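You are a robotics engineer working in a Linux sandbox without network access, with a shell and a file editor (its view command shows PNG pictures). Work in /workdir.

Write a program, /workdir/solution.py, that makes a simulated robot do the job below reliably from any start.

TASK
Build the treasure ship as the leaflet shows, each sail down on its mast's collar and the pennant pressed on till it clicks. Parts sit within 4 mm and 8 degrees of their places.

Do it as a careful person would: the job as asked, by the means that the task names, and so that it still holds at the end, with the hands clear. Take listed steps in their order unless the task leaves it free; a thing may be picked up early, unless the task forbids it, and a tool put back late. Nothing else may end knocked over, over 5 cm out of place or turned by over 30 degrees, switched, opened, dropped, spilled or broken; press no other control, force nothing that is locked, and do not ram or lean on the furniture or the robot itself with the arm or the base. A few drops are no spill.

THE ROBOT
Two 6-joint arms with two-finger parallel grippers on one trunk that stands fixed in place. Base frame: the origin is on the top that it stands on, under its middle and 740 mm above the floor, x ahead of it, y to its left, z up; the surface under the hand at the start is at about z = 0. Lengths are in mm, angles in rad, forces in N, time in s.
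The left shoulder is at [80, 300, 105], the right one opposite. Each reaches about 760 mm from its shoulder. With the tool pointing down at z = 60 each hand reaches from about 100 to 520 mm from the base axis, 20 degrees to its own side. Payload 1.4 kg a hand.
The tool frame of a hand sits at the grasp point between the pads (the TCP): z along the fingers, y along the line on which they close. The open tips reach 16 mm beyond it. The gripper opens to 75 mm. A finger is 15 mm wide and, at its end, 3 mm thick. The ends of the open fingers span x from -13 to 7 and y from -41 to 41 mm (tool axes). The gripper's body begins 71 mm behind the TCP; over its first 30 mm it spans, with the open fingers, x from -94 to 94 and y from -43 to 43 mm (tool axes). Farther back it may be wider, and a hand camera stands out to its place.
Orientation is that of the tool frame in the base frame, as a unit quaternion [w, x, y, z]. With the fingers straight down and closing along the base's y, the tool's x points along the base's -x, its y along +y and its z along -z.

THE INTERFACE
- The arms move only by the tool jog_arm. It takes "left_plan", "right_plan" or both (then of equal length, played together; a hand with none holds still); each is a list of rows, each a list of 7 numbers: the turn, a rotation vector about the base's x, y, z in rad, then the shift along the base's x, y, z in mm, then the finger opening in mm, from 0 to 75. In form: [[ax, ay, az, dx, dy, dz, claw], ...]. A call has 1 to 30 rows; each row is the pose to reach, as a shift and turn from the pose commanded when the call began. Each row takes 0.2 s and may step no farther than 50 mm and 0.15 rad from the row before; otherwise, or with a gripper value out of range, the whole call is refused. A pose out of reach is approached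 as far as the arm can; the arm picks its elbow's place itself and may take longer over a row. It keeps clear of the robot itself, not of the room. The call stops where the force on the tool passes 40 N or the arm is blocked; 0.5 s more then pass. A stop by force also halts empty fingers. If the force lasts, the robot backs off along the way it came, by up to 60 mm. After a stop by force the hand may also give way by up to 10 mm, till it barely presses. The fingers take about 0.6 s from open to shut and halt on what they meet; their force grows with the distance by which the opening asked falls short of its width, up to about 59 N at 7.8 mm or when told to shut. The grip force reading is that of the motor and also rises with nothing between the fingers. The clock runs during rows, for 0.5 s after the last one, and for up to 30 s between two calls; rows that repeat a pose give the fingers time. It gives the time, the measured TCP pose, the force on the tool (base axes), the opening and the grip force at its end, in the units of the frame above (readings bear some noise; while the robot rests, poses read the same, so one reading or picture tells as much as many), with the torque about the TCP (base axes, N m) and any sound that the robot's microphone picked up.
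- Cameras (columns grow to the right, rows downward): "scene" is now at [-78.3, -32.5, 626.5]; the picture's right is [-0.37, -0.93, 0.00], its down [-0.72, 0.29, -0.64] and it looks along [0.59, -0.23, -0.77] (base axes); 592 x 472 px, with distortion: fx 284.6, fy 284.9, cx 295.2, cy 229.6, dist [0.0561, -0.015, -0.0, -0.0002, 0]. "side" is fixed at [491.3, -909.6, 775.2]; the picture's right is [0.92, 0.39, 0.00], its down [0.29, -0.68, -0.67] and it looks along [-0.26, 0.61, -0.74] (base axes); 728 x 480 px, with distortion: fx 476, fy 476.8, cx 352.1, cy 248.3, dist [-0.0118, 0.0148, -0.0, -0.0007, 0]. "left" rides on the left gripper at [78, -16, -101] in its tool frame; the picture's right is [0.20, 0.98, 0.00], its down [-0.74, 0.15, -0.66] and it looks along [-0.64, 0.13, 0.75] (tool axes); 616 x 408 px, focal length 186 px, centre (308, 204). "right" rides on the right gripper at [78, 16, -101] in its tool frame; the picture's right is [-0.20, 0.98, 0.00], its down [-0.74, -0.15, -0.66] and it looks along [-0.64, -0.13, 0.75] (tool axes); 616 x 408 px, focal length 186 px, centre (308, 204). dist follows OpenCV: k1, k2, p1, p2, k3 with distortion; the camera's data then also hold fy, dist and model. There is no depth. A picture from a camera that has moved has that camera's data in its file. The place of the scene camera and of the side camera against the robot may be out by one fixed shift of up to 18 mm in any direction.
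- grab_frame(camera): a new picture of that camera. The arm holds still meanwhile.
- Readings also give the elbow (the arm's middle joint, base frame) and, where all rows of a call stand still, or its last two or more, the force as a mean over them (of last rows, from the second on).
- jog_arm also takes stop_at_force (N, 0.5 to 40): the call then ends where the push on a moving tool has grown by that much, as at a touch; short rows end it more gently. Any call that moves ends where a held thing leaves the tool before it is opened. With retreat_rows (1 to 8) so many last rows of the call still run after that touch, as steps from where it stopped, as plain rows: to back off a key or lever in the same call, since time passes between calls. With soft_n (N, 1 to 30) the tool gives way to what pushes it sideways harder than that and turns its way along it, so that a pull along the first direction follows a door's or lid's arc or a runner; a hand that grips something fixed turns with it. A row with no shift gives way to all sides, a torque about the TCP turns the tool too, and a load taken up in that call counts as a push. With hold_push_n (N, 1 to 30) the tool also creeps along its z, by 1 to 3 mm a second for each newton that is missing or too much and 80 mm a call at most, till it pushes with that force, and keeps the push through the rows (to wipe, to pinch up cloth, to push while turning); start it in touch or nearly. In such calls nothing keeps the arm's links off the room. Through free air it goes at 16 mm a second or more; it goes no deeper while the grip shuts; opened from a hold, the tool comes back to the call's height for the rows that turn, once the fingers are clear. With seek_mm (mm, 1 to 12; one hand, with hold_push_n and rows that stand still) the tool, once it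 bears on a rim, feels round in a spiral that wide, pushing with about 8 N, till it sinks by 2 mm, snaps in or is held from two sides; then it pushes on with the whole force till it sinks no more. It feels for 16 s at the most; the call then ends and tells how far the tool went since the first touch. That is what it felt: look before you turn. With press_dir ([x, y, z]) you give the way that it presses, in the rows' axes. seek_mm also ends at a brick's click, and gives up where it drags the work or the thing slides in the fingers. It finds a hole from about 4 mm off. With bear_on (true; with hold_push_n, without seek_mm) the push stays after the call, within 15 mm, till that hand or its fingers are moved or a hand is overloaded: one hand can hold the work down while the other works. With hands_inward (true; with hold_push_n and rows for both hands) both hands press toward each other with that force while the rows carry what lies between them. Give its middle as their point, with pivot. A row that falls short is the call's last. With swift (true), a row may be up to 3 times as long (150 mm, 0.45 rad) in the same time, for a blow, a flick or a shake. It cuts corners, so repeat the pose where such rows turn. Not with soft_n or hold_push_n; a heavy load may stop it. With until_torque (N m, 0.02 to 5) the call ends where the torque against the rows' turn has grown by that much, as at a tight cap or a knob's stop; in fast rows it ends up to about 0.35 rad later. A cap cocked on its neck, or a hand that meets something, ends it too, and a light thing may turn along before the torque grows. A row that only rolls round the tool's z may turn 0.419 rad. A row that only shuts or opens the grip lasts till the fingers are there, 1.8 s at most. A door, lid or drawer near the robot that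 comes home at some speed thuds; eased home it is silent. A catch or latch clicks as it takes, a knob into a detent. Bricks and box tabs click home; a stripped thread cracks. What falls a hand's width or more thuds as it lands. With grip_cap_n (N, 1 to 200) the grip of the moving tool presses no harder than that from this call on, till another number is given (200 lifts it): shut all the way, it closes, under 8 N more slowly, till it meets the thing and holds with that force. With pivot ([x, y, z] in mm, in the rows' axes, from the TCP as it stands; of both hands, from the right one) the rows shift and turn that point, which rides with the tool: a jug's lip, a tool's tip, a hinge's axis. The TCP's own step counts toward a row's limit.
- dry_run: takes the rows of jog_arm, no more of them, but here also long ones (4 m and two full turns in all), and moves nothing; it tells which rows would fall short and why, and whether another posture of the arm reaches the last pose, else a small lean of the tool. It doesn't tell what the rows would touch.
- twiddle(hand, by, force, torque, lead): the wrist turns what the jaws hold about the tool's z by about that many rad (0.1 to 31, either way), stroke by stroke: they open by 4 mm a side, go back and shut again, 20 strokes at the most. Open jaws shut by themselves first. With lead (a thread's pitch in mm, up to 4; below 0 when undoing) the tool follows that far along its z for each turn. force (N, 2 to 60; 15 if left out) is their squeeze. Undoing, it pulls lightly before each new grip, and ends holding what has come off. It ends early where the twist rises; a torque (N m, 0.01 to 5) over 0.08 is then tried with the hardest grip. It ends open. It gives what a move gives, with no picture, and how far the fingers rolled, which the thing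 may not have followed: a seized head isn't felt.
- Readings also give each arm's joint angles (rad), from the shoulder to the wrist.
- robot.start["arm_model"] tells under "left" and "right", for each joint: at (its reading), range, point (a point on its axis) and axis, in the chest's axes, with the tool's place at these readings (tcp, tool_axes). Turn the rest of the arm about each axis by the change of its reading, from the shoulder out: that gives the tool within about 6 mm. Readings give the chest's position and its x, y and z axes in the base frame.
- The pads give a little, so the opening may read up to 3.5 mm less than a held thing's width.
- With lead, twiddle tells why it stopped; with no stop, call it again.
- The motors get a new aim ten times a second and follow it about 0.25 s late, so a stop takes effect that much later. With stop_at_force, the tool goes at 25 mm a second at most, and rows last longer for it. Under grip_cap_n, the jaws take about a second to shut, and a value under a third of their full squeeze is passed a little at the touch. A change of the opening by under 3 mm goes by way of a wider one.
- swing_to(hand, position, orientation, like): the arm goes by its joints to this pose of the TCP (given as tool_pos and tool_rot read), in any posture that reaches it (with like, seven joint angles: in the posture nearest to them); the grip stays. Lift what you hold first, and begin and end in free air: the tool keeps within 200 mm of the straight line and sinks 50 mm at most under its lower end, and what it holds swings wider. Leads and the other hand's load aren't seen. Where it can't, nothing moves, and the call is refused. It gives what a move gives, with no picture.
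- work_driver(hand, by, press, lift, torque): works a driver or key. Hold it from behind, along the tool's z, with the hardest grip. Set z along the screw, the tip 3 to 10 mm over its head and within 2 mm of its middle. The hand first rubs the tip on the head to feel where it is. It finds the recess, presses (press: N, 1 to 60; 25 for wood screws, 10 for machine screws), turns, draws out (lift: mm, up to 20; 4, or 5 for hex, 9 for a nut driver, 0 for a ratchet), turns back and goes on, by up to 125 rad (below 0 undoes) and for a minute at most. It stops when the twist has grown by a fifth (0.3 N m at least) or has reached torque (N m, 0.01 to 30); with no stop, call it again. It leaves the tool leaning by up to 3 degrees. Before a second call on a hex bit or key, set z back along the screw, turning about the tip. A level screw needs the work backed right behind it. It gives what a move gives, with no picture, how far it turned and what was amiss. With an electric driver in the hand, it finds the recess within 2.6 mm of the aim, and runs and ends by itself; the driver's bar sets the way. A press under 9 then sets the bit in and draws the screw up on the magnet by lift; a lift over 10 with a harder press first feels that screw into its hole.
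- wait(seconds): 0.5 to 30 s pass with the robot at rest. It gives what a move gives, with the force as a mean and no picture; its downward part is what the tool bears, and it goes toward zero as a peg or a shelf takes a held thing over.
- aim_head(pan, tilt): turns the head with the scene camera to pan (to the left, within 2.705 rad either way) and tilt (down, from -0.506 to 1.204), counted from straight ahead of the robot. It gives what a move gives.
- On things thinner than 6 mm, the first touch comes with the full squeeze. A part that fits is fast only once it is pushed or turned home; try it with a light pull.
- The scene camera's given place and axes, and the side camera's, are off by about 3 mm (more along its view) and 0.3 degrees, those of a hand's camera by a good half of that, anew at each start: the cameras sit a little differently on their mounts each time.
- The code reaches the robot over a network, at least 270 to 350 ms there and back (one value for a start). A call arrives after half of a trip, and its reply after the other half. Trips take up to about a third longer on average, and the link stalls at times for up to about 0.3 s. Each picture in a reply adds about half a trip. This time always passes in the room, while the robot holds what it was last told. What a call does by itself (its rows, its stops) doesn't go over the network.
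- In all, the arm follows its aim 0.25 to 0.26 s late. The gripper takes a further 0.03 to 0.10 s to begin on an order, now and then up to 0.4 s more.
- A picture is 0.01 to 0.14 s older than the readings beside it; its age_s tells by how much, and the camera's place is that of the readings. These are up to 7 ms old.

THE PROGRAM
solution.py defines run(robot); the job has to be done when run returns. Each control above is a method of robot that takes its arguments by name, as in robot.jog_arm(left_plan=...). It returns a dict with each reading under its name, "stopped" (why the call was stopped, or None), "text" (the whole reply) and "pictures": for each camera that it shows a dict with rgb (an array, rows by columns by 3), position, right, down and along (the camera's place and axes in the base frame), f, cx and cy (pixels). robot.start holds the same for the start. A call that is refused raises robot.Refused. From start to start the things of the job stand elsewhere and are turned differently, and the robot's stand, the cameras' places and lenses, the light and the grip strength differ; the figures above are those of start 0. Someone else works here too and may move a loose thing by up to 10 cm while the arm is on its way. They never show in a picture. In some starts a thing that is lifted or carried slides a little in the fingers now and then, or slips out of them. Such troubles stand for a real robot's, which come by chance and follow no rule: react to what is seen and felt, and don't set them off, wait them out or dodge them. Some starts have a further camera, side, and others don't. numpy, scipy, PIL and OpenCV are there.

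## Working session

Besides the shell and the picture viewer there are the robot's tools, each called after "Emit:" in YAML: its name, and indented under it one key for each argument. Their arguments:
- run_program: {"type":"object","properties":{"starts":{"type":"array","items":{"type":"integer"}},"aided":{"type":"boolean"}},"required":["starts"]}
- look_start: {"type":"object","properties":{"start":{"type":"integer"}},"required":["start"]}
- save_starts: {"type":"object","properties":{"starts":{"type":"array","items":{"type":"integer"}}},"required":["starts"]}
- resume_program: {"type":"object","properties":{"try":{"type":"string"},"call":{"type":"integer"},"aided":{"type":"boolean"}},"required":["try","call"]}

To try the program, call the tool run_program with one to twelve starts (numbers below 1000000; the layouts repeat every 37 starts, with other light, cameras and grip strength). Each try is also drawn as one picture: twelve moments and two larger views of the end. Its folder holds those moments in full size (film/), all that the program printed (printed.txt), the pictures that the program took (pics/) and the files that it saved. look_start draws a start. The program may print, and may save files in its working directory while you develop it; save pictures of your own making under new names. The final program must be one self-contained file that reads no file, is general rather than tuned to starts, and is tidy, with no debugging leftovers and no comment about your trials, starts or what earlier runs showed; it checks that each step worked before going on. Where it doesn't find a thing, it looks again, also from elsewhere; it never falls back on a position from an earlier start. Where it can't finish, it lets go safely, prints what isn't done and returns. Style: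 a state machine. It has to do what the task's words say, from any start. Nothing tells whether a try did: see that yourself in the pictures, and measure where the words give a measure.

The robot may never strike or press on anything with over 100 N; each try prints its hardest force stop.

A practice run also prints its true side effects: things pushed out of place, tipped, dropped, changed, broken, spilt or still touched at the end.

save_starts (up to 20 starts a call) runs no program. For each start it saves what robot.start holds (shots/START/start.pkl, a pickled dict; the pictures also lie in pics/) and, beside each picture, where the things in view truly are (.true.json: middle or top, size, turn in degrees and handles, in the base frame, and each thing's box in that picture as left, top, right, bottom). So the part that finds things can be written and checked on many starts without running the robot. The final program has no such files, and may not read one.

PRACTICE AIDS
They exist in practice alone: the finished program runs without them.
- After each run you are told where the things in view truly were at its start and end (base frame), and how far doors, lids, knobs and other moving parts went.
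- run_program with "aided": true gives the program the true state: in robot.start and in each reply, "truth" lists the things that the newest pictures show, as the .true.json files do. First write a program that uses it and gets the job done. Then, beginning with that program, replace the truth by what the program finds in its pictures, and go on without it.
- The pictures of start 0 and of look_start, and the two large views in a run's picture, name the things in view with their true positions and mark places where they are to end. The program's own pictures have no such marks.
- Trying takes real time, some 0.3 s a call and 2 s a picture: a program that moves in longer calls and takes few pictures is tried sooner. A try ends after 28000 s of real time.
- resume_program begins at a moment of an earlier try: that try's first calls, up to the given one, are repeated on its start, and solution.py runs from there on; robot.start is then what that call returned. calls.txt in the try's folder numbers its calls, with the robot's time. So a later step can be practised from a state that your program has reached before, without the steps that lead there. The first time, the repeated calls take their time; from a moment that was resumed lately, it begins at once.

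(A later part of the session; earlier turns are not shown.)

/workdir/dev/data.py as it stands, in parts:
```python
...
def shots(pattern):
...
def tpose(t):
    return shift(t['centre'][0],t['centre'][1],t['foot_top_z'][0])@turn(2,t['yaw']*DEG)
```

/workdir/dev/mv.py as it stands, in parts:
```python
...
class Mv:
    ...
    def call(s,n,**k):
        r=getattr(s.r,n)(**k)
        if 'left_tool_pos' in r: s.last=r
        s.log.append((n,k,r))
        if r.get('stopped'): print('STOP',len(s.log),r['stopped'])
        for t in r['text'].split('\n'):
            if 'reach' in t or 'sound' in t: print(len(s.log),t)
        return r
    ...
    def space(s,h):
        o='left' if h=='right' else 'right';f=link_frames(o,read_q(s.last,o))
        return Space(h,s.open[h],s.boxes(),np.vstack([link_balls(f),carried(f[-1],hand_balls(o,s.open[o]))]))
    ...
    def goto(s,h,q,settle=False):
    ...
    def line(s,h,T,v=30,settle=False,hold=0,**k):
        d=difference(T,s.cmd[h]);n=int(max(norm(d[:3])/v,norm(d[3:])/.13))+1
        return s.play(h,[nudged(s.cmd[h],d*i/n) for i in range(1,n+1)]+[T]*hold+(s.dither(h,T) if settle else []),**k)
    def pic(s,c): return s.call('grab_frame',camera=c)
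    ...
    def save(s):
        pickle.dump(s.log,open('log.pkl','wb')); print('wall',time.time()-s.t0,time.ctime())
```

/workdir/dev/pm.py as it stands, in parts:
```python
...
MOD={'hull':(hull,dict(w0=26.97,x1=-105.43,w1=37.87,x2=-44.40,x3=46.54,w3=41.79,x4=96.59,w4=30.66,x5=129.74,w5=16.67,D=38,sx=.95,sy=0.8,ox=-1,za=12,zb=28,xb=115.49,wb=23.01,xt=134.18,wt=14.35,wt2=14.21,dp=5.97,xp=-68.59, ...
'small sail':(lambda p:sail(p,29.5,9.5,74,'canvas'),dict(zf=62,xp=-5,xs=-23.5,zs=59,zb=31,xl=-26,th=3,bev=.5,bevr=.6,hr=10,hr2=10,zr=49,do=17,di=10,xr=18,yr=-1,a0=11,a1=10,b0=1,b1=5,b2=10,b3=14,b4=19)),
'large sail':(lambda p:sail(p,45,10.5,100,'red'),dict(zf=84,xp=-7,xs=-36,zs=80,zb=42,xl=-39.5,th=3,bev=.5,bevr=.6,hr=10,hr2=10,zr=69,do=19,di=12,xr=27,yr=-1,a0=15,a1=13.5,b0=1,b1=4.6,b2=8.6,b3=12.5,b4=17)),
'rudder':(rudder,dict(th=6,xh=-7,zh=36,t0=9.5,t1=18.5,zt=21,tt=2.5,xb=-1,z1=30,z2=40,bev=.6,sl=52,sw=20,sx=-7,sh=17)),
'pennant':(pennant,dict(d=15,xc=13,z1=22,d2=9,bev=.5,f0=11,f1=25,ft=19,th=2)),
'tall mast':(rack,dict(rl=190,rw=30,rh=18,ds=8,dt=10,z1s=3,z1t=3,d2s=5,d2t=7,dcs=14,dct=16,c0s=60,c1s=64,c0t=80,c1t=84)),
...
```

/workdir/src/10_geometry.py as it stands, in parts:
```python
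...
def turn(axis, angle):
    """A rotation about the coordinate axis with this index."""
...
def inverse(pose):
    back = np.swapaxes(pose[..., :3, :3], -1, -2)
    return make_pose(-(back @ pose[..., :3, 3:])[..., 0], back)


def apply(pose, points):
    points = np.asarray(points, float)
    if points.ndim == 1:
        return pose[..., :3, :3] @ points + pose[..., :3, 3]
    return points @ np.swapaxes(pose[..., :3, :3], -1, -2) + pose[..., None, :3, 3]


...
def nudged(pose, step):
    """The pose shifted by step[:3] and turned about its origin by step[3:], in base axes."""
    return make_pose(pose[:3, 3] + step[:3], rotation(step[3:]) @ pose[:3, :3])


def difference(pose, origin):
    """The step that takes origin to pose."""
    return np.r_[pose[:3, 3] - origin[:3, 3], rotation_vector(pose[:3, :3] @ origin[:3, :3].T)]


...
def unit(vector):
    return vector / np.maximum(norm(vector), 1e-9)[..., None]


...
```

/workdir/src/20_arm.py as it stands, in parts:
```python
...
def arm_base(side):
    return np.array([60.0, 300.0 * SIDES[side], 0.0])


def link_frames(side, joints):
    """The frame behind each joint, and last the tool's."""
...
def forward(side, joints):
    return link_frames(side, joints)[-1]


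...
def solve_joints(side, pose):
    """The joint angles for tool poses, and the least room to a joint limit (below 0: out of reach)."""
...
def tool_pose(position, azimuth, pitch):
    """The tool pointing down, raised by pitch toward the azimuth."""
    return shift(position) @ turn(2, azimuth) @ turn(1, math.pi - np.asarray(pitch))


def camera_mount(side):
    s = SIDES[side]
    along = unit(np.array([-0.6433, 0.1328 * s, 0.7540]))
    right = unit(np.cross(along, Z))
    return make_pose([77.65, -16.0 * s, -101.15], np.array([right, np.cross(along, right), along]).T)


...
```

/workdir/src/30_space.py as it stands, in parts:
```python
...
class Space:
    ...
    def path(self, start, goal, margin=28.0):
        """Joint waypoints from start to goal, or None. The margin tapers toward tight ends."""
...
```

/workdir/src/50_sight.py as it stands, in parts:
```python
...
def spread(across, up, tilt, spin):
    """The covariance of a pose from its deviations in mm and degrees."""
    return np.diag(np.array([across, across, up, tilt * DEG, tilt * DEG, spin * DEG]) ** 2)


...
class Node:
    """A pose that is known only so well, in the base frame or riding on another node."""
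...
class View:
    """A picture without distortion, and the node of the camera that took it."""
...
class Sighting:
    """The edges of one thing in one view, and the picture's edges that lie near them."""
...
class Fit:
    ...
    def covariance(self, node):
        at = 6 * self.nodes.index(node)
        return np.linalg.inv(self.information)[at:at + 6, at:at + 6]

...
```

```bash
cd /workdir; cat dev/lib.py dev/mv.py dev/data.py dev/models.py dev/pm.py; cat solution.py; cat dev/plot.py dev/mont.py
```

```text
import glob as _g, pickle, sys, os, time, json
for _f in sorted(_g.glob('/workdir/src/*.py')):
    exec(compile(open(_f).read(), _f, 'exec'), globals())
np.set_printoptions(precision=2,suppress=True,linewidth=200)
def read_q(r,side):
    q=np.array(r[side+'_joint angles'])[[0,1,3,4,5,6]]; q[4]-=math.pi/2
    if side=='left': q[[0,4,5]]*=-1
    return q
def read_T(r,side):
    w,x,y,z=r[side+'_tool_rot']; return make_pose(r[side+'_tool_pos'],Rotation.from_quat([x,y,z,w]).as_matrix())
from lib import *
class Mv:
    def __init__(s,robot):
        s.r=robot;s.last=robot.start;s.log=[('start',None,robot.start)]
        s.cmd={h:read_T(s.last,h) for h in SIDES};s.open={h:75. for h in SIDES};s.t0=time.time()
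        s.truth=robot.start['truth']
        r=s.call('wait',seconds=.5)
        T={}
        for t in robot.start['truth']+r.get('truth',[]): T[t['name'],tuple(t['centre'])]=t
        s.truth=list(T.values())
    def call(s,n,**k):
        r=getattr(s.r,n)(**k)
        if 'left_tool_pos' in r: s.last=r
        s.log.append((n,k,r))
        if r.get('stopped'): print('STOP',len(s.log),r['stopped'])
        for t in r['text'].split('\n'):
            if 'reach' in t or 'sound' in t: print(len(s.log),t)
        return r
    def boxes(s):
        B=[]
        for t in s.truth:
            B.append((shift(t['centre'])@turn(2,t['yaw']*DEG),np.array(t['size'])/2))
        if not any('leaf' in t['name'] for t in s.truth):
            B.append((shift(620,0,133),np.array([100,400,133.])))
        return B
    def space(s,h):
        o='left' if h=='right' else 'right';f=link_frames(o,read_q(s.last,o))
        return Space(h,s.open[h],s.boxes(),np.vstack([link_balls(f),carried(f[-1],hand_balls(o,s.open[o]))]))
    def play(s,h,Ts,**k):
        for i in range(0,len(Ts),30):
            rows=[]
            for T in Ts[i:i+30]:
                d=difference(T,s.cmd[h]);rows.append([*map(float,d[3:]),*map(float,d[:3]),s.open[h]])
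            s.cmd[h]=T;r=s.call('jog_arm',**{h+'_plan':rows},**k)
            if r['stopped'] or 'out of reach' in r['text']: s.cmd[h]=read_T(r,h);break
        return r
    def dither(s,h,T):
        q=solve_joints(h,T)[0];db=np.array([6,13,-14,10,6,7])*1e-3
        return [forward(h,q+db*a*(-1)**i) for i,a in enumerate(np.linspace(3,.6,8))]+[T]
    def goto(s,h,q,settle=False):
        q0=solve_joints(h,s.cmd[h])[0];t=time.time()
        P=s.space(h).path(q0,q)
        if P is None: print('nopath');return False
        if time.time()-t>2: print('plan',time.time()-t,len(P))
        Ts=[]
        for a,b in zip(P,P[1:]):
            n=1
            while True:
                F=forward(h,np.linspace(a,b,n+1));D=np.array([difference(y,x) for x,y in zip(F,F[1:])])
                if norm(D[:,:3]).max()<46 and norm(D[:,3:]).max()<.14: break
                n+=1
            Ts+=list(F[1:])
        s.play(h,Ts+(s.dither(h,Ts[-1]) if settle else [Ts[-1]]));return True
    def line(s,h,T,v=30,settle=False,hold=0,**k):
        d=difference(T,s.cmd[h]);n=int(max(norm(d[:3])/v,norm(d[3:])/.13))+1
        return s.play(h,[nudged(s.cmd[h],d*i/n) for i in range(1,n+1)]+[T]*hold+(s.dither(h,T) if settle else []),**k)
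    def pic(s,c): return s.call('grab_frame',camera=c)
    def show(s,h,tag=''):
        r=s.last;print(tag,len(s.log)-1,r[h+'_tool_pos'],'lag',difference(read_T(r,h),s.cmd[h])*[1,1,1,57,57,57],'F',r[h+'_ft_force'],'w',r[h+'_grip_width'],r[h+'_gripper_force'])
    def save(s):
        pickle.dump(s.log,open('log.pkl','wb')); print('wall',time.time()-s.t0,time.ctime())
from lib import *
from plot import *
import glob
def shots(pattern):
    out=[]
    for f in sorted(glob.glob(f'/workdir/runs/{pattern}/log.pkl')):
        l=pickle.load(open(f,'rb'));T={}
        for n,k,r in l:
            for t in r.get('truth',[]): T[t['name'],tuple(t['centre'])]=t
        for i,(n,k,r) in enumerate(l):
            if 'left_tool_pos' in r: last=r
            if n=='grab_frame':
                h=k['camera'];p=r['pictures'][h];nm=r.get('what');t=None
                c=[t for t in T.values() if nm and nm in t['name']]
                if c: t=min(c,key=lambda t:abs(norm(np.array(t['centre'])-arm_base(h))-330))
                out.append(dict(run=f.split('/')[-2],i=i,cam=h,p=p,what=nm,t=t,truth=list(T.values()),last=last,C=make_pose(p['position'],np.array([p['right'],p['down'],p['along']]).T)))
    return out
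def crop(s,size,out=300,im=None):
    p=s['p'];c=apply(inverse(s['C']),s['t']['centre']);u=c[:2]/c[2]*p['f']+[p['cx'],p['cy']];r=size/c[2]*p['f']/2
    k=2*r/out
    M=np.array([[-k,0,u[0]+r],[0,-k,u[1]+r]])
    im=cv2.warpAffine(p['rgb'][...,::-1],M,(out,out),flags=cv2.INTER_CUBIC|cv2.WARP_INVERSE_MAP)
    im=(255*(im/255.)**.7).astype(np.uint8)
    cv2.putText(im,'%s %d %.0f'%(s['run'][9:],s['i'],c[2]),(2,12),0,.4,(0,255,255));return im
def projp(p,C,Xw):
    c=(Xw-C[:3,3])@C[:3,:3]
    x=c[...,:2]/np.maximum(c[...,2:],1);r2=(x**2).sum(-1,keepdims=True);d=p.get('dist',[0,0])
    x=x*(1+d[0]*r2+d[1]*r2**2)
    return x*[p['f'],p.get('fy',p['f'])]+[p['cx']-.5,p['cy']-.5]
def rect(items,axes,level,ur,vr,k,step=10,gam=.7,lines=True):
    """items: (picture, camera pose in body frame); median of views on a plane"""
    u,v=np.meshgrid(np.arange(ur[0],ur[1],1/k),np.arange(vr[1],vr[0],-1/k))
    P=np.full(u.shape+(3,),float(level));P[...,axes[0]]=u;P[...,axes[1]]=v
    A=[]
    for p,C in items:
        uv=projp(p,C,P).astype(np.float32)
        im=cv2.remap(p['rgb'][...,::-1].astype(np.float32),uv[...,0],uv[...,1],cv2.INTER_CUBIC,borderValue=(np.nan,)*3)
        A.append(im)
    im=np.nan_to_num(np.nanmedian(A,0) if len(A)>1 else A[0])
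    im=(255*(np.clip(im,0,255)/255)**gam).astype(np.uint8)
    for a in range(int(np.ceil(ur[0]/step))*step,int(ur[1]),step):
        x=int(round((a-ur[0])*k))
        for b in range(int(np.ceil(vr[0]/step))*step,int(vr[1]),step):
            y=int(round((vr[1]-b)*k));cv2.drawMarker(im,(x,y),(255,255,0),cv2.MARKER_CROSS,5)
            cv2.putText(im,str(b),(0,y+4),0,.35,(255,255,255))
        cv2.putText(im,str(a),(x-10,10),0,.35,(255,255,255))
    return im
def tpose(t):
    return shift(t['centre'][0],t['centre'][1],t['foot_top_z'][0])@turn(2,t['yaw']*DEG)
from data import *
def hull(p):
    half=[(-141,p['w0']),(p['x1'],p['w1']),(p['x2'],43),(p['x3'],p['w3']),(p['x4'],p['w4']),(p['x5'],p['w5'])]
    out=np.array([(x,-y) for x,y in half]+half[::-1]);D=p['D']
    low=out*(p['sx'],p['sy'])+(p['ox'],0)
    S=[prism(low,0,p['zb'],'brown',top=out),prism(out,p['zb'],D,'red',top_paint='deck')]
    S.append(Solid(level([(p['xb'],-p['wb']),(p['x5'],-p['w5']),(p['x5'],p['w5']),(p['xb'],p['wb'])],D),level([(p['xt'],-p['wt']),(141,-p['wt2']),(141,p['wt2']),(p['xt'],p['wt'])],58),'red','red',0))
    for s in(1,-1): S.append(prism(circle(p['dp'],p['xp'],s*p['yp'],12),D,D+p['hp'],'any'))
    H=[rectangle(p['sl'],p['sw'],p['xs']),circle(p['dm'],p['xm']),rectangle(p['cl'],p['cw'],p['xc']),circle(p['dM'],p['xM']),circle(p['db'],p['xbar'],p['ybar']),circle(p['db'],p['xbar'],-p['ybar']),circle(p['dm'],p['xf'])]
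    return Shape(S,[loop(level(h,D),Z,DARK_INSIDE,'deck') for h in H],2.)
HULL=dict(w0=27,x1=-107,w1=38,x2=-46,x3=48,w3=42,x4=96,w4=29,x5=128,w5=17,D=40,sx=.92,sy=.8,ox=0,zb=30,xb=115,wb=22,xt=135,wt=14,wt2=13,dp=5,xp=-68,yp=15,hp=8,sl=11,sw=7,xs=-129,dm=9.5,xm=-106,cl=30,cw=42,xc=-12,dM=11.5,xM=23,db=22,xbar=57,ybar=20,xf=98)
def overlay(sg,k=2,pad=12,size=None,gam=.7):
    sgs=sg if isinstance(sg,list) else [sg];v=sgs[0].view
    for s in sgs:
        if s.lay_out(list(dict.fromkeys(s.thing.chain()+v.node.chain()))): s.search(3)
    sgs=[s for s in sgs if s.count>=8]
    if not sgs: return np.zeros((50,50,3),np.uint8)
    P=np.vstack([s.pixels for s in sgs]);lo=P.min(0)-pad;hi=P.max(0)+pad
    if size: k=size/(hi-lo).max();c=(lo+hi)/2;lo=c-size/k/2;hi=c+size/k/2
    im=cv2.warpAffine(v.rgb[...,::-1],np.array([[-1/k,0,hi[0]],[0,-1/k,hi[1]]]),tuple(np.round((hi-lo)*k).astype(int)),flags=cv2.INTER_CUBIC|cv2.WARP_INVERSE_MAP)
    im=(255*(im.clip(0,255)/255)**gam).astype(np.uint8)
    for s in sgs:
        sup=s.match(np.zeros(s.count),.8)[0]
        for p,u in zip(s.pixels,sup): cv2.circle(im,tuple(np.round((hi-p)*k*16).astype(int)),12,(0,255,0) if u>.4 else (255,0,255),-1,cv2.LINE_AA,4)
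    cv2.putText(im,' '.join('%.2f'%s.quality for s in sgs),(2,12),0,.4,(0,255,255))
    return im
def bundle(make,p,items,fixed=(),rounds=5,cam=None,least=.3,prior=3.,quiet=False):
    """items: (shot, body pose). Fits shape parameters with a free camera per shot."""
    p=dict(p);sh=make(p);SG=[]
    for s,T in items:
        SG.append(Sighting(View(s['p'],Node(s.get('C2',s['C']),cam if cam is not None else spread(6,6,2.5,2.5))),Node(T,spread(.01,.01,.01,.01),shape=sh)));SG[-1].shot=s
        if 'mask' in s: SG[-1].view.clear=s['mask']
    keys=[k for k in p if k not in fixed]
    for it in range(rounds):
        sh=make(p);dP=[]
        for k in keys:
            for e in(1e-4,-1e-4):
                s2=make({**p,k:p[k]+e})
                if len(s2.points)==len(sh.points): break
            else: s2=sh;print('rigid',k)
            dP.append((s2,e))
        A=np.eye(len(keys))/prior**2;b=np.zeros(len(keys))
        for sg in SG:
            sg.thing.shape=sh
            if sg.quality<least+.2: sg.view.node.local=sg.shot.get('C2',sg.shot['C'])
            f=Fit([sg]);f.believed[1]=sg.shot.get('C2',sg.shot['C']);f.run(least)
            if not f.locked: continue
            sg.lay_out(f.nodes);sg.search(6);blur=max(.7,2.5*.6**it)
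            _,aim,w=sg.match(np.zeros(sg.count),blur);w=w*sg.worth/(.45*blur)**2
            eye=apply(inverse(sg.thing.pose),sg.view.node.pose[:3,3]);sl=sg.slope@sg.thing.pose[:3,:3];i=sg.index
            loc=apply(inverse(sg.thing.pose),sg.points);db=(loc-sh.points[i])/np.maximum(sh.bevels[i],1e-6)[:,None]
            Jp=np.array([(sl*((s2.points[i]-sh.points[i])+db*(s2.bevels[i]-sh.bevels[i])[:,None])).sum(1)/e for s2,e in dP]).T.reshape(sg.count,-1)
            Jc=sg.jacobian;Hc=np.linalg.inv(f.prior+Jc.T*w@Jc);Hpc=Jp.T*w@Jc
            tk=np.concatenate([difference(n.local,q) for n,q in zip(f.nodes,f.believed)])
            A+=Jp.T*w@Jp-Hpc@Hc@Hpc.T;b+=Jp.T*w@aim-Hpc@Hc@(Jc.T*w@aim-f.prior@tk)
        d=np.linalg.solve(A,b)
        for k,v in zip(keys,d): p[k]+=float(np.clip(v*1.3,-2,2))
        for k in keys:
            if k.startswith('bev'): p[k]=max(p[k],.02)
    sd=np.sqrt(np.diag(np.linalg.inv(A)))
    if not quiet:
        print(','.join('%s=%.2f'%(k,p[k]) for k in p));print('sd>.3:',[k for k,s in zip(keys,sd) if s>.3]);print(np.array([s.quality for s in SG]))
    for sg in SG: sg.thing.shape=make(p)
    return p,SG
from models import *
def hull(p):
    half=[(-141,p['w0']),(p['x1'],p['w1']),(p['x2'],43),(p['x3'],p['w3']),(p['x4'],p['w4']),(p['x5'],p['w5'])]
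    out=np.array([(x,-y) for x,y in half]+half[::-1]);D=p['D']
    low=out*(p['sx'],p['sy'])+(p['ox'],0)
    S=[prism(low,0,p['za'],'any',top=out),prism(out,p['za'],p['zb'],'brown'),prism(out,p['zb'],D,'red',top_paint='deck')]
    S.append(prism([(p['xb'],-p['wb']),(p['x5'],-p['w5']),(p['x5'],p['w5']),(p['xb'],p['wb'])],D,58,'red',top=[(p['xt'],-p['wt']),(141,-p['wt2']),(141,p['wt2']),(p['xt'],p['wt'])]))
    for s in(1,-1): S.append(prism(circle(p['dp'],p['xp'],s*p['yp'],12),D,D+p['hp'],'wood',bevel=.6))
    H=[rectangle(p['sl'],p['sw'],p['xs']),circle(p['dm'],p['xm']),rectangle(p['cl'],p['cw'],p['xc']),circle(p['dM'],p['xM']),circle(p['db'],p['xbar'],p['ybar']),circle(p['db'],p['xbar'],-p['ybar']),circle(p['dm'],p['xf'])]
    return Shape(S,[loop(level(h,D),Z,DARK_INSIDE,'deck') for h in H]+[Mark(level([(p['xb'],p['wb']),(p['xb'],-p['wb'])],D),Z,DARK_INSIDE,'deck')],2.)
def sail(p,W,T,H,paint):
    out=np.array([(W,0),(W,p['zf']),(p['xp'],H),(p['xs'],p['zs']),(-W,p['zb']),(p['xl'],0)]);y0=T-p['th']
    S=[plate(out,y0,T,paint,p['bev'])]
    M=[]
    for a,b in((0,p['hr']),(p['zr'],p['zr']+p['hr2'])):
        S.append(prism(circle(p['do'],p['xr'],p['yr']),a,b,'wood',bevel=p['bevr']))
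        M.append(loop(level(circle(p['di'],p['xr'],p['yr']),b),Z,BORDER,'any'))
    for i in range(5):
        ln=[(W-1,p['a0']+i*p['a1']),(-W*(.85,.92,.85,.72,.3)[i],0)]
        ln[1]=(ln[1][0],ln[0][1]+(ln[0][0]-ln[1][0])/50*p['b%d'%i])
        M+=[Mark(upright(ln,y0),-Y,DARK_LINE,paint),Mark(upright(ln,T),Y,DARK_LINE,paint)]
    return Shape(S,M)
def rudder(p):
    t=p['th']/2
    return Shape([plate([(p['xh'],p['zh']),(21.5,p['zh']),(21.5,56),(p['xh'],56)],-t,t,'blue',p['bev']),
      plate([(p['t0'],p['zt']),(p['t1'],p['zt']),(p['t1'],p['zh']),(p['t0'],p['zh'])],-p['tt'],p['tt'],'blue',p['bev']),
      plate([(-21.5,0),(p['xb'],0),(p['xb'],p['z2']),(p['xh'],p['z2']),(-21.5,p['z1'])],-t,t,'blue',p['bev']),
      prism(rectangle(p['sl'],p['sw'],p['sx']),0,p['sh'],'wood',bevel=.6)])
def pennant(p):
    c=circle(p['d'],p['xc'])
    return Shape([prism(c,0,p['z1'],'yellow',bevel=p['bev']),prism(c,p['z1'],26,'yellow',top=circle(p['d2'],p['xc']),bevel=p['bev']),
       plate([(6,p['f0']),(6,p['f1']),(-21,p['ft'])],-p['th']/2,p['th']/2,'yellow')],pitch=1.)
def mast(p,H):
    c=circle(p['d'])
    return Shape([prism(c,0,p['z1'],'wood'),prism(c,p['z1'],H,'wood',top=circle(p['d2']),bevel=.5),prism(circle(p['dc']),p['c0'],p['c1'],'dark',bevel=.6)])
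def rack(p):
    S=[prism(rectangle(p['rl'],p['rw']),0,p['rh'],'wood',bevel=.6)]
    for x,H,k in((-70,146,'s'),(0,200,'t'),(70,146,'s')):
        c=circle(p['d'+k],x)
        S+=[prism(c,0,H-p['z1'+k],'wood'),prism(c,H-p['z1'+k],H,'wood',top=circle(p['d2'+k],x),bevel=.5),prism(circle(p['dc'+k],x),p['c0'+k],p['c1'+k],'dark',bevel=.6)]
    return Shape(S)
def cabin(p):
    M=[loop(level(rectangle(p['il'],p['iw']),28),Z,BORDER,'white')]
    for k in range(4):
        R=turn(2,k*math.pi/2)
        for c in((-p['ys'],p['ys']) if k%2==0 else (-p['yl'],0,p['yl'])):
            M.append(loop(apply(R,upright(rectangle(p['ww'],p['wh'],c,p['wz']),-26 if k%2==0 else -21)),apply(R,-Y),DARK_INSIDE,'white'))
    return Shape([prism(rectangle(42,52),0,28,'white',bevel=p['bev'])],M)
def roof(p):
    r=rectangle(48,56)
    return Shape([prism(rectangle(p['pl'],p['pw']),0,p['z0'],'green'),prism(r,p['z0'],p['z1'],'green',bevel=p['bev']),prism(r,p['z1'],26,'green',top=rectangle(p['rw'],p['rl']),bevel=p['bev'])])
def chest(p):
    return Shape([prism(rectangle(28,40),0,p['z'],'brown',bevel=p['bev']),plate([(14,p['z']),(p['x1'],p['z1']),(p['x2'],p['z2']),(-p['x2'],p['z2']),(-p['x1'],p['z1']),(-14,p['z'])],-20,20,'yellow',p['bev2'])])
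def barrel(p):
    c=circle(p['d'])
    return Shape([prism(c,0,30,'wood',bevel=p['bev'])],[loop(level(c,p['zc']+(i-1.5)*p['dz']),level(unit(c),0),DARK_LINE,'wood') for i in range(4)])
MOD={'hull':(hull,dict(w0=26.97,x1=-105.43,w1=37.87,x2=-44.40,x3=46.54,w3=41.79,x4=96.59,w4=30.66,x5=129.74,w5=16.67,D=38,sx=.95,sy=0.8,ox=-1,za=12,zb=28,xb=115.49,wb=23.01,xt=134.18,wt=14.35,wt2=14.21,dp=5.97,xp=-68.59,yp=14.31,hp=7.27,sl=11.98,sw=7.93,xs=-128.70,dm=9.98,xm=-106.23,cl=30.78,cw=43.05,xc=-12.61,dM=12.12,xM=22.03,db=23.06,xbar=56.52,ybar=20.31,xf=97.08)),
'small sail':(lambda p:sail(p,29.5,9.5,74,'canvas'),dict(zf=62,xp=-5,xs=-23.5,zs=59,zb=31,xl=-26,th=3,bev=.5,bevr=.6,hr=10,hr2=10,zr=49,do=17,di=10,xr=18,yr=-1,a0=11,a1=10,b0=1,b1=5,b2=10,b3=14,b4=19)),
'large sail':(lambda p:sail(p,45,10.5,100,'red'),dict(zf=84,xp=-7,xs=-36,zs=80,zb=42,xl=-39.5,th=3,bev=.5,bevr=.6,hr=10,hr2=10,zr=69,do=19,di=12,xr=27,yr=-1,a0=15,a1=13.5,b0=1,b1=4.6,b2=8.6,b3=12.5,b4=17)),
'rudder':(rudder,dict(th=6,xh=-7,zh=36,t0=9.5,t1=18.5,zt=21,tt=2.5,xb=-1,z1=30,z2=40,bev=.6,sl=52,sw=20,sx=-7,sh=17)),
'pennant':(pennant,dict(d=15,xc=13,z1=22,d2=9,bev=.5,f0=11,f1=25,ft=19,th=2)),
'tall mast':(rack,dict(rl=190,rw=30,rh=18,ds=8,dt=10,z1s=3,z1t=3,d2s=5,d2t=7,dcs=14,dct=16,c0s=60,c1s=64,c0t=80,c1t=84)),
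'ship cabin':(cabin,dict(il=29,iw=39,ys=9,yl=12.5,ww=9,wh=9,wz=14,bev=.6)),
'roof':(roof,dict(pl=26,pw=36,z0=6,z1=12,rw=1,rl=22,bev=.6)),
'chest':(chest,dict(z=20,x1=10,z1=26,x2=4,z2=29,bev=.6,bev2=.6)),
'barrel':(barrel,dict(d=20,bev=.8,zc=15,dz=6.5))}
import sys; sys.path.insert(0,'/workdir/dev')
from mv import *
def run(robot):
    m=Mv(robot);rng=np.random.default_rng(1)
    park={h:np.array([SIDES[h]*1.3,-.9,2.0,1.,0,0]) for h in SIDES}
    for h in SIDES: m.goto(h,park[h])
    for pan in (-.6,0,.6): m.call('aim_head',pan=pan,tilt=1.);m.pic('scene')
    for h,names in (('left',['hull','ship cabin','roof','chest','barrel','rudder']),('right',['hull','small sail','large sail','pennant','tall mast'])):
        m.open[h]=60.
        for nm in names:
            t=min([t for t in m.truth if nm in t['name']],key=lambda t:abs(norm(np.array(t['centre'])-arm_base(h))-330))
            c=np.array(t['centre']);N=4000
            rad=math.atan2(*(c-arm_base(h))[1::-1])
            big=nm in('hull','tall mast')
            for k,daz in enumerate((-1.5,-.8,-.3,0,.3,.8,1.5) if nm=='hull' else (-1.7,-.6,.6,1.7)):
                az=rad+daz+rng.normal(0,.2,N);pit=rng.uniform(-30,(20 if nm=='hull' else 45),N)*DEG
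                T=tool_pose(np.zeros((N,3)),az,pit);C=T@camera_mount(h)
                d=rng.uniform(1,2.5,N)*(130 if big else 35+max(t['size'])*.8)
                ray=unit(np.c_[rng.uniform(-.2,.2,N),rng.uniform(-.6,-.3,N),np.ones(N)])*d[:,None]
                T[:,:3,3]=c-(C[:,:3,3]+(C[:,:3,:3]@ray[...,None])[...,0])
                q,room=solve_joints(h,T);ok=np.where(room>.12)[0]
                ok=ok[m.space(h).gap(q[ok])>20] if len(ok) else ok
                if not len(ok): continue
                i=ok[np.argmin(d[ok])]
                if m.goto(h,q[i]): m.pic(h)['what']=nm
        for o in (75,40,20,0):
            m.open[h]=o;m.goto(h,park[h]);m.line(h,m.cmd[h],hold=1);m.pic(h)['what']='fingers'
    m.save()
import cv2,numpy as np
COL=[(255,0,0),(0,150,0),(0,0,255),(200,0,200),(0,160,200),(100,100,100),(200,160,0)]
def plot(series,title='',w=480,h=240,x=None,dots=False):
    im=np.full((h,w,3),255,np.uint8);S=[np.asarray(s,float) for s in series]
    lo=min(np.nanmin(s) for s in S);hi=max(np.nanmax(s) for s in S)+1e-9
    for i,s in enumerate(S):
        xs=np.arange(len(s)) if x is None else np.asarray(x,float)
        P=np.c_[35+(xs-xs.min())/(np.ptp(xs)+1e-9)*(w-45),h-15-(s-lo)/(hi-lo)*(h-35)].astype(int)
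        if not dots: cv2.polylines(im,[P],False,COL[i%7],1)
        for p in P: cv2.circle(im,tuple(map(int,p)),2 if dots else 1,COL[i%7],-1)
    if lo<0<hi: y=int(h-15+lo/(hi-lo)*(h-35));cv2.line(im,(35,y),(w,y),(200,200,200))
    cv2.putText(im,'%.3g'%hi,(0,25),0,.4,(0,0,0));cv2.putText(im,'%.3g'%lo,(0,h-12),0,.4,(0,0,0));cv2.putText(im,title+'  x:%.3g..%.3g'%(xs.min(),xs.max()),(60,12),0,.45,(0,0,0))
    cv2.rectangle(im,(0,0),(w-1,h-1),(0,0,0));return im
def grid(ims,cols,out='/workdir/tmp/a.png'):
    H=max(i.shape[0] for i in ims);W=max(i.shape[1] for i in ims)
    ims=[cv2.copyMakeBorder(i,0,H-i.shape[0],0,W-i.shape[1],0) for i in ims]
    while len(ims)%cols: ims.append(ims[0]*0)
    cv2.imwrite(out,np.vstack([np.hstack(ims[i:i+cols]) for i in range(0,len(ims),cols)]))
import sys,cv2,numpy as np,glob,os
# usage: mont.py out cols scale flip files...
out,cols,sc,flip=sys.argv[1],int(sys.argv[2]),float(sys.argv[3]),int(sys.argv[4])
ims=[]
crop=[int(v) for v in os.environ['CROP'].split(',')] if os.environ.get('CROP') else None
for f in sys.argv[5:]:
    im=cv2.imread(f)
    if crop: im=im[crop[1]:crop[3],crop[0]:crop[2]]
    if flip and ('left' in f or 'right' in f): im=im[::-1,::-1]
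    im=cv2.resize(im,None,fx=sc,fy=sc,interpolation=cv2.INTER_CUBIC if sc>1 else cv2.INTER_AREA)
    if os.environ.get('GAM'): im=(255*(im/255.)**float(os.environ['GAM'])).astype(np.uint8)
    cv2.putText(im,os.path.basename(f)[:-4],(3,14),0,.5,(0,255,255))
    ims.append(im)
H=max(i.shape[0] for i in ims);W=max(i.shape[1] for i in ims)
ims=[cv2.copyMakeBorder(i,0,H-i.shape[0],0,W-i.shape[1],0) for i in ims]
while len(ims)%cols: ims.append(ims[0]*0)
cv2.imwrite(out,np.vstack([np.hstack(ims[i:i+cols]) for i in range(0,len(ims),cols)]))
```

View /workdir/start0/pics/000_scene.png

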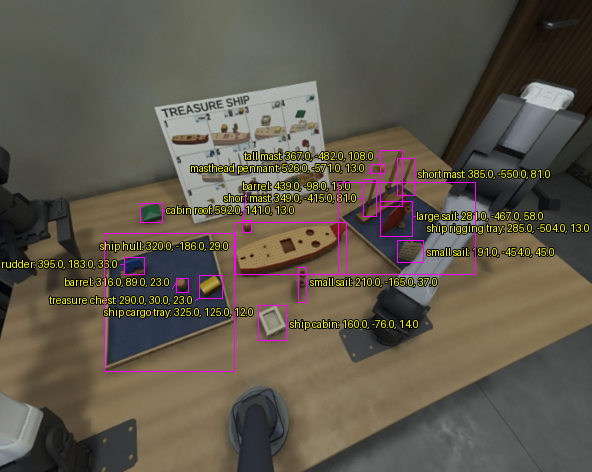

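View /workdir/start0/pics/000_side.png

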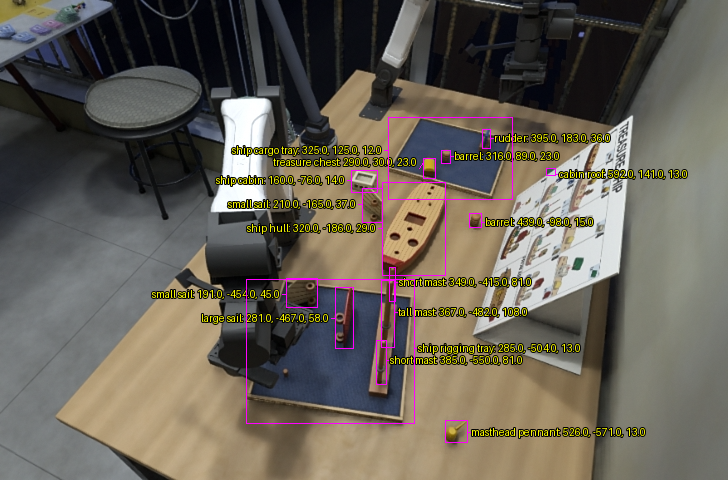

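```bash
cd /workdir; cat > solution.py <<'E'
import sys; sys.path.insert(0,'/workdir/dev')
from mv import *
def run(robot):
    m=Mv(robot);rng=np.random.default_rng(1)
    park={h:np.array([SIDES[h]*1.3,-.9,2.0,1.,0,0]) for h in SIDES}
    for h in SIDES: m.goto(h,park[h])
    for pan,tilt in ((-.9,1),(-.5,.8),(0,.75),(0,1.2),(.5,.8),(.9,1.)): m.call('aim_head',pan=pan,tilt=tilt);m.pic('scene')
    t=[t for t in m.truth if 'hull' in t['name']][0];c=np.array(t['centre'])
    for h in SIDES:
        m.open[h]=75.
        rad=math.atan2(*(c-arm_base(h))[1::-1])
        for k in range(30):
            N=1500
            az=rad+rng.uniform(-1.7,1.7,N);pit=rng.uniform(-30,80,N)*DEG
            T=tool_pose(np.zeros((N,3)),az,pit)@turn(2,rng.normal(0,.4,N));C=T@camera_mount(h)
            d=rng.uniform(150,300,N)
            ray=unit(np.c_[rng.uniform(-.6,.6,N),rng.uniform(-.6,0,N),np.ones(N)])*d[:,None]
            T[:,:3,3]=c-(C[:,:3,3]+(C[:,:3,:3]@ray[...,None])[...,0])
            C=T@camera_mount(h)
            q,room=solve_joints(h,T);ok=np.where((room>.12)&((C[:,2,3]-38)/d>.6))[0]
            ok=ok[m.space(h).gap(q[ok])>30] if len(ok) else ok
            if not len(ok): continue
            if m.goto(h,q[ok[0]]):
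                m.pic(h)['what']='hull'
                if k%3==0:
                    m.line(h,m.cmd[h],settle=True);m.pic(h)['what']='hull'
        m.goto(h,park[h])
    m.save()
E
```

```text
(no output)
```

Emit:
run_program:
  starts: [4,14,20]
  aided: true

```text
start 4: the program ran to its end; ended at 280 s after 177 calls; force stops 0; side effects: none; picture: runs/011_start4/film.png
truly, at the start (base frame, mm): ship hull middle [342.0, 8.0, 29.0], turned -102.0 degrees; short mast middle [410.0, -215.0, 81.0], turned -90.0 degrees; small sail middle [211.0, -118.0, 37.0], turned -9.0 degrees; tall mast middle [410.0, -285.0, 108.0], turned -90.0 degrees; large sail middle [331.0, -248.0, 58.0], turned -90.0 degrees; short mast middle [410.0, -355.0, 81.0], turned -90.0 degrees; small sail middle [533.0, -437.0, 37.0], turned -174.0 degrees; ship cabin middle [219.0, 86.0, 14.0], turned -174.0 degrees; cabin roof middle [546.0, 319.0, 13.0], turned -79.0 degrees; treasure chest middle [235.0, 7.0, 15.0], turned 172.0 degrees; barrel middle [139.0, 204.0, 15.0], turned -55.0 degrees; barrel middle [234.0, 333.0, 23.0], turned -134.0 degrees; rudder middle [395.0, 383.0, 36.0], turned -90.0 degrees; masthead pennant middle [133.0, -262.0, 13.0], turned 111.0 degrees; ship rigging tray middle [325.0, -285.0, 13.0], turned -90.0 degrees; ship cargo tray middle [325.0, 325.0, 12.0], turned -90.0 degrees
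truly, at the end (base frame, mm): ship hull middle [342.0, 8.0, 29.0], turned -102.0 degrees; short mast middle [410.0, -215.0, 81.0], turned -90.0 degrees; small sail middle [211.0, -118.0, 37.0], turned -9.0 degrees; tall mast middle [410.0, -285.0, 108.0], turned -90.0 degrees; large sail middle [331.0, -248.0, 58.0], turned -90.0 degrees; short mast middle [410.0, -355.0, 81.0], turned -90.0 degrees; small sail middle [533.0, -437.0, 37.0], turned -174.0 degrees; ship cabin middle [219.0, 86.0, 14.0], turned -174.0 degrees; cabin roof middle [546.0, 319.0, 13.0], turned -79.0 degrees; treasure chest middle [235.0, 7.0, 15.0], turned 172.0 degrees; barrel middle [139.0, 204.0, 15.0], turned -55.0 degrees; barrel middle [234.0, 333.0, 23.0], turned -134.0 degrees; rudder middle [395.0, 383.0, 36.0], turned -90.0 degrees; masthead pennant middle [133.0, -262.0, 13.0], turned 111.0 degrees; ship cargo tray middle [325.0, 325.0, 12.0], turned -90.0 degrees; ship rigging tray middle [325.0, -285.0, 13.0], turned -90.0 degrees
wall 312.56648802757263 Tue Dec 22 14:06:20 2026

start 14: the program ran to its end; ended at 309 s after 177 calls; force stops 0; side effects: none; picture: runs/011_start14/film.png
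truly, at the start (base frame, mm): ship hull middle [323.0, 6.0, 29.0], turned -84.0 degrees; short mast middle [410.0, -215.0, 81.0], turned -90.0 degrees; small sail middle [214.0, 45.0, 37.0], turned 0.0 degrees; tall mast middle [410.0, -285.0, 108.0], turned -90.0 degrees; large sail middle [331.0, -248.0, 58.0], turned -90.0 degrees; short mast middle [410.0, -355.0, 81.0], turned -90.0 degrees; small sail middle [200.0, -74.0, 37.0], turned 114.0 degrees; ship cabin middle [450.0, 8.0, 14.0], turned 36.0 degrees; cabin roof middle [127.0, 124.0, 13.0], turned 151.0 degrees; treasure chest middle [245.0, 362.0, 23.0], turned -43.0 degrees; barrel middle [536.0, 500.0, 15.0], turned 175.0 degrees; barrel middle [438.0, 344.0, 23.0], turned 43.0 degrees; rudder middle [404.0, 368.0, 36.0], turned -89.0 degrees; masthead pennant middle [403.0, -493.0, 13.0], turned -169.0 degrees; ship rigging tray middle [325.0, -285.0, 13.0], turned -90.0 degrees; ship cargo tray middle [335.0, 308.0, 12.0], turned -89.0 degrees
truly, at the end (base frame, mm): ship hull middle [323.0, 6.0, 29.0], turned -84.0 degrees; short mast middle [410.0, -215.0, 81.0], turned -90.0 degrees; small sail middle [214.0, 45.0, 37.0], turned 0.0 degrees; tall mast middle [410.0, -285.0, 108.0], turned -90.0 degrees; large sail middle [331.0, -248.0, 58.0], turned -90.0 degrees; short mast middle [410.0, -355.0, 81.0], turned -90.0 degrees; small sail middle [200.0, -74.0, 37.0], turned 114.0 degrees; ship cabin middle [450.0, 8.0, 14.0], turned 36.0 degrees; cabin roof middle [127.0, 124.0, 13.0], turned 151.0 degrees; treasure chest middle [245.0, 362.0, 23.0], turned -43.0 degrees; barrel middle [536.0, 500.0, 15.0], turned 175.0 degrees; barrel middle [438.0, 344.0, 23.0], turned 43.0 degrees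; rudder middle [404.0, 368.0, 36.0], turned -89.0 degrees; ship rigging tray middle [325.0, -285.0, 13.0], turned -90.0 degrees; ship cargo tray middle [335.0, 308.0, 12.0], turned -89.0 degrees
wall 334.35485076904297 Tue Dec 22 14:06:42 2026

start 20: the program ran to its end; ended at 311 s after 177 calls; force stops 0; side effects: none; picture: runs/011_start20/film.png
truly, at the start (base frame, mm): ship hull middle [285.0, -19.0, 29.0], turned 18.0 degrees; short mast middle [420.0, -209.0, 81.0], turned -94.0 degrees; small sail middle [365.0, -361.0, 45.0], turned -91.0 degrees; tall mast middle [416.0, -279.0, 108.0], turned -94.0 degrees; large sail middle [339.0, -236.0, 58.0], turned -94.0 degrees; short mast middle [411.0, -348.0, 81.0], turned -94.0 degrees; small sail middle [83.0, -115.0, 37.0], turned -143.0 degrees; ship cabin middle [251.0, 291.0, 22.0], turned 45.0 degrees; cabin roof middle [260.0, 142.0, 13.0], turned -78.0 degrees; treasure chest middle [394.0, 122.0, 15.0], turned 6.0 degrees; barrel middle [230.0, 384.0, 23.0], turned -54.0 degrees; barrel middle [195.0, 121.0, 15.0], turned 129.0 degrees; rudder middle [395.0, 383.0, 36.0], turned -90.0 degrees; masthead pennant middle [279.0, -275.0, 21.0], turned 8.0 degrees; ship rigging tray middle [331.0, -273.0, 13.0], turned -94.0 degrees; ship cargo tray middle [325.0, 325.0, 12.0], turned -90.0 degrees
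truly, at the end (base frame, mm): ship hull middle [285.0, -19.0, 29.0], turned 18.0 degrees; short mast middle [420.0, -209.0, 81.0], turned -94.0 degrees; small sail middle [365.0, -361.0, 45.0], turned -91.0 degrees; tall mast middle [416.0, -279.0, 108.0], turned -94.0 degrees; large sail middle [339.0, -236.0, 58.0], turned -94.0 degrees; short mast middle [411.0, -348.0, 81.0], turned -94.0 degrees; small sail middle [83.0, -115.0, 37.0], turned -143.0 degrees; ship cabin middle [251.0, 291.0, 22.0], turned 45.0 degrees; cabin roof middle [260.0, 142.0, 13.0], turned -78.0 degrees; treasure chest middle [394.0, 122.0, 15.0], turned 6.0 degrees; barrel middle [230.0, 384.0, 23.0], turned -54.0 degrees; barrel middle [195.0, 121.0, 15.0], turned 129.0 degrees; rudder middle [395.0, 383.0, 36.0], turned -90.0 degrees; masthead pennant middle [279.0, -275.0, 21.0], turned 8.0 degrees; ship cargo tray middle [325.0, 325.0, 12.0], turned -90.0 degrees; ship rigging tray middle [331.0, -273.0, 13.0], turned -94.0 degrees
wall 339.9169840812683 Tue Dec 22 14:06:47 2026
```

```bash
cd /workdir; cat > tmp/cal1.py <<'E'
import sys; sys.path.insert(0,'/workdir/dev')
from pm import *
make,p=MOD['hull'];sh=make(p)
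out=[]
for s in shots('011*'):
    t=[t for t in s['truth'] if 'hull' in t['name']][0]
    cam=Node(s['C'],spread(10,10,3.5,3.5) if s['cam']!='scene' else spread(10,10,1,1))
    sg=Sighting(View(s['p'],cam),Node(tpose(t),spread(.01,.01,.01,.01),shape=sh))
    f=Fit([sg]).run(.4)
    f=Fit([sg]).run(.4)
    out.append(dict(run=s['run'],i=s['i'],cam=s['cam'],C=s['C'],C2=cam.pose,info=np.linalg.inv(f.covariance(cam)),q=sg.quality,hull=tpose(t),last=s['last']))
pickle.dump(out,open('tmp/cal.pkl','wb'))
print(np.array([o['q'] for o in out]))
E
python tmp/cal1.py
cat > tmp/cal2.py <<'E'
import sys; sys.path.insert(0,'/workdir/dev')
from lib import *
from scipy.optimize import least_squares
D=pickle.load(open('tmp/cal.pkl','rb'))
def lever(side,q):
    F=link_frames(side,q)
    ms=[(1,apply(F[1],[0,0,132]),1.2),(2,apply(F[2],[125,0,55]),.85),(3,apply(F[3],[60,0,50]),.46),(4,apply(F[4],[30,0,0]),.35),(5,apply(F[5],[70,0,0]),.7)]
    tau=np.zeros(6)
    for j,(ax,sg) in enumerate(JOINT_AXES):
        for k,c,m in ms:
            if k>=j: tau[j]+=np.cross((c-F[j][:3,3])/1000,[0,0,-9.81*m])@(sg*F[j][:3,ax])
    return tau
for run in sorted({d['run'] for d in D}):
  for mode in('off','off+mount','off+mount+flex'):
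    S=[d for d in D if d['run']==run and d['cam']!='scene' and d['q']>.55]
    for d in S:
        d['j']=solve_joints(d['cam'],d['C']@inverse(camera_mount(d['cam'])))[0];d['tau']=lever(d['cam'],d['j'])
    def res(x,raw=False):
        R=[]
        H=nudged(S[0]['hull'],np.r_[x[36:38],0,0,0,x[38]*DEG])@inverse(S[0]['hull'])
        for d in S:
            a=x[:18] if d['cam']=='left' else x[18:36]
            q=d['j']+a[:6]*DEG+(a[12:]*d['tau']*DEG if 'flex' in mode else 0)
            M=camera_mount(d['cam'])
            if 'mount' in mode: M=nudged(M,a[6:12]*[1,1,1,DEG,DEG,DEG])
            e=difference(inverse(H)@forward(d['cam'],q)@M,d['C2'])
            R.append(e*[1,1,1,1/DEG,1/DEG,1/DEG] if raw else np.linalg.cholesky(np.linalg.inv(np.linalg.inv(d['info'])+spread(.3,.3,.1,.1))).T@e)
        if raw: return np.array(R)
        return np.r_[np.concatenate(R),x/np.r_[np.tile([3]*6+[2]*3+[.5]*3+[2]*6,2),.4,.4,.4]]
    r=least_squares(res,np.zeros(39),loss='soft_l1');E=res(r.x,True)
    print(run,mode,len(S),'rms',np.sqrt((E**2).mean(0)))
    if 'flex' in mode: print(r.x[:18],r.x[18:36],r.x[36:],sep='\n')
  print('raw',np.sqrt((res(r.x*0,True)**2).mean(0)), 'meas sd',np.median([np.sqrt(np.diag(np.linalg.inv(d['info']))) for d in S],0)*[1,1,1,57,57,57])
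E
python tmp/cal2.py
```

```text
[0.73 0.65 0.67 0.68 0.65 0.68 0.66 0.66 0.67 0.65 0.6  0.61 0.7  0.73 0.73 0.73 0.62 0.63 0.68 0.7  0.67 0.65 0.67 0.66 0.77 0.68 0.74 0.73 0.61 0.6  0.63 0.62 0.74 0.67 0.63 0.64 0.79 0.74 0.75
 0.76 0.69 0.73 0.67 0.7  0.63 0.62 0.69 0.7  0.6  0.65 0.63 0.63 0.66 0.63 0.68 0.67 0.61 0.6  0.56 0.55 0.62 0.62 0.65 0.65 0.6  0.63 0.63 0.63 0.57 0.6  0.59 0.58 0.58 0.62 0.75 0.76 0.59 0.59
 0.62 0.61 0.6  0.75 0.6  0.59 0.62 0.69 0.77 0.84 0.8  0.77 0.77 0.77 0.71 0.71 0.59 0.65 0.68 0.67 0.71 0.69 0.7  0.71 0.71 0.77 0.71 0.71 0.64 0.7  0.68 0.69 0.72 0.7  0.71 0.7  0.75 0.71 0.65
 0.63 0.68 0.86 0.74 0.73 0.74 0.69 0.69 0.69 0.8  0.7  0.67 0.68 0.79 0.7  0.69 0.7  0.58 0.65 0.71 0.72 0.78 0.76 0.65 0.66 0.83 0.75 0.63 0.62 0.77 0.8  0.72 0.72 0.74 0.74 0.72 0.71 0.69 0.74
 0.75 0.74 0.68 0.85 0.83 0.84 0.82 0.76 0.61 0.61 0.68 0.76 0.77 0.78 0.77 0.7  0.79 0.75 0.72 0.75 0.73 0.77 0.69 0.7  0.78 0.7  0.68 0.67 0.67 0.79 0.66 0.67 0.67 0.66 0.69 0.68 0.78 0.67 0.81
 0.8  0.7  0.68 0.71 0.71 0.68 0.69 0.62 0.61 0.69 0.78 0.66 0.66 0.83 0.83 0.79 0.78 0.69 0.77 0.71 0.71 0.76 0.7  0.63 0.63 0.75 0.7  0.82 0.81 0.71 0.63 0.79 0.79 0.74 0.73 0.62 0.62 0.63 0.71
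 0.69 0.69 0.78 0.71 0.74 0.74 0.68 0.78 0.71 0.71 0.65 0.75 0.69 0.7  0.74 0.72 0.66 0.67 0.66 0.86 0.67 0.69 0.75 0.78]
011_start14 off 79 rms [2.07 2.51 2.21 0.29 0.46 0.22]
011_start14 off+mount 79 rms [1.18 1.17 2.   0.28 0.43 0.21]
011_start14 off+mount+flex 79 rms [1.15 1.13 1.92 0.27 0.42 0.21]
[-1.13  0.14 -1.79 -0.82 -1.17  0.9  -3.34  0.52  3.07 -0.18 -0.04 -0.01 -0.    0.01  0.33 -0.05  1.04  0.  ]
[-1.14  0.66 -2.59  1.55 -0.27 -0.95  3.11  1.78 -1.52  0.07 -0.22 -0.19 -0.   -0.    0.4  -0.1   1.07 -0.  ]
[ 0.63 -1.97 -0.93]
raw [2.28 6.27 3.75 1.13 1.51 0.79] meas sd [0.8  0.69 0.78 0.17 0.29 0.12]
011_start20 off 80 rms [3.31 2.62 1.78 0.51 0.25 0.21]
011_start20 off+mount 80 rms [1.54 1.57 1.64 0.52 0.29 0.22]
011_start20 off+mount+flex 80 rms [1.49 1.52 1.64 0.51 0.27 0.22]
[-0.6   0.11 -0.52 -1.23 -2.51 -0.89  3.84 -0.39 -6.07 -0.12 -0.07 -0.   -0.   -0.01  0.23 -0.09  0.03 -0.  ]
[-0.22 -1.09  1.94 -1.61  0.44  1.58  2.8  -0.09 -4.26  0.1  -0.17  0.08 -0.    0.09 -0.11  0.28  0.13  0.  ]
[ 2.6  -0.01 -0.03]
raw [5.91 3.2  3.24 0.87 1.67 1.57] meas sd [0.74 0.86 0.77 0.28 0.18 0.11]
011_start4 off 80 rms [1.32 1.6  1.93 0.32 0.38 0.21]
011_start4 off+mount 80 rms [1.14 1.34 1.83 0.3  0.42 0.2 ]
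011_start4 off+mount+flex 80 rms [1.04 1.35 1.82 0.26 0.41 0.21]
[-0.04  0.52 -2.82  1.37 -0.72  3.34  1.68 -0.12  1.87  0.16  0.08  0.06 -0.   -0.03  0.44  0.12  0.65 -0.  ]
[-1.56 -0.05 -0.66  1.64 -1.94  3.68  1.28  0.39 -0.68  0.07 -0.26  0.03 -0.    0.07  0.19  0.3   1.43 -0.  ]
[-1.31  2.04 -0.46]
raw [4.55 4.49 3.81 1.55 2.45 3.45] meas sd [0.82 0.73 0.73 0.18 0.26 0.11]
```

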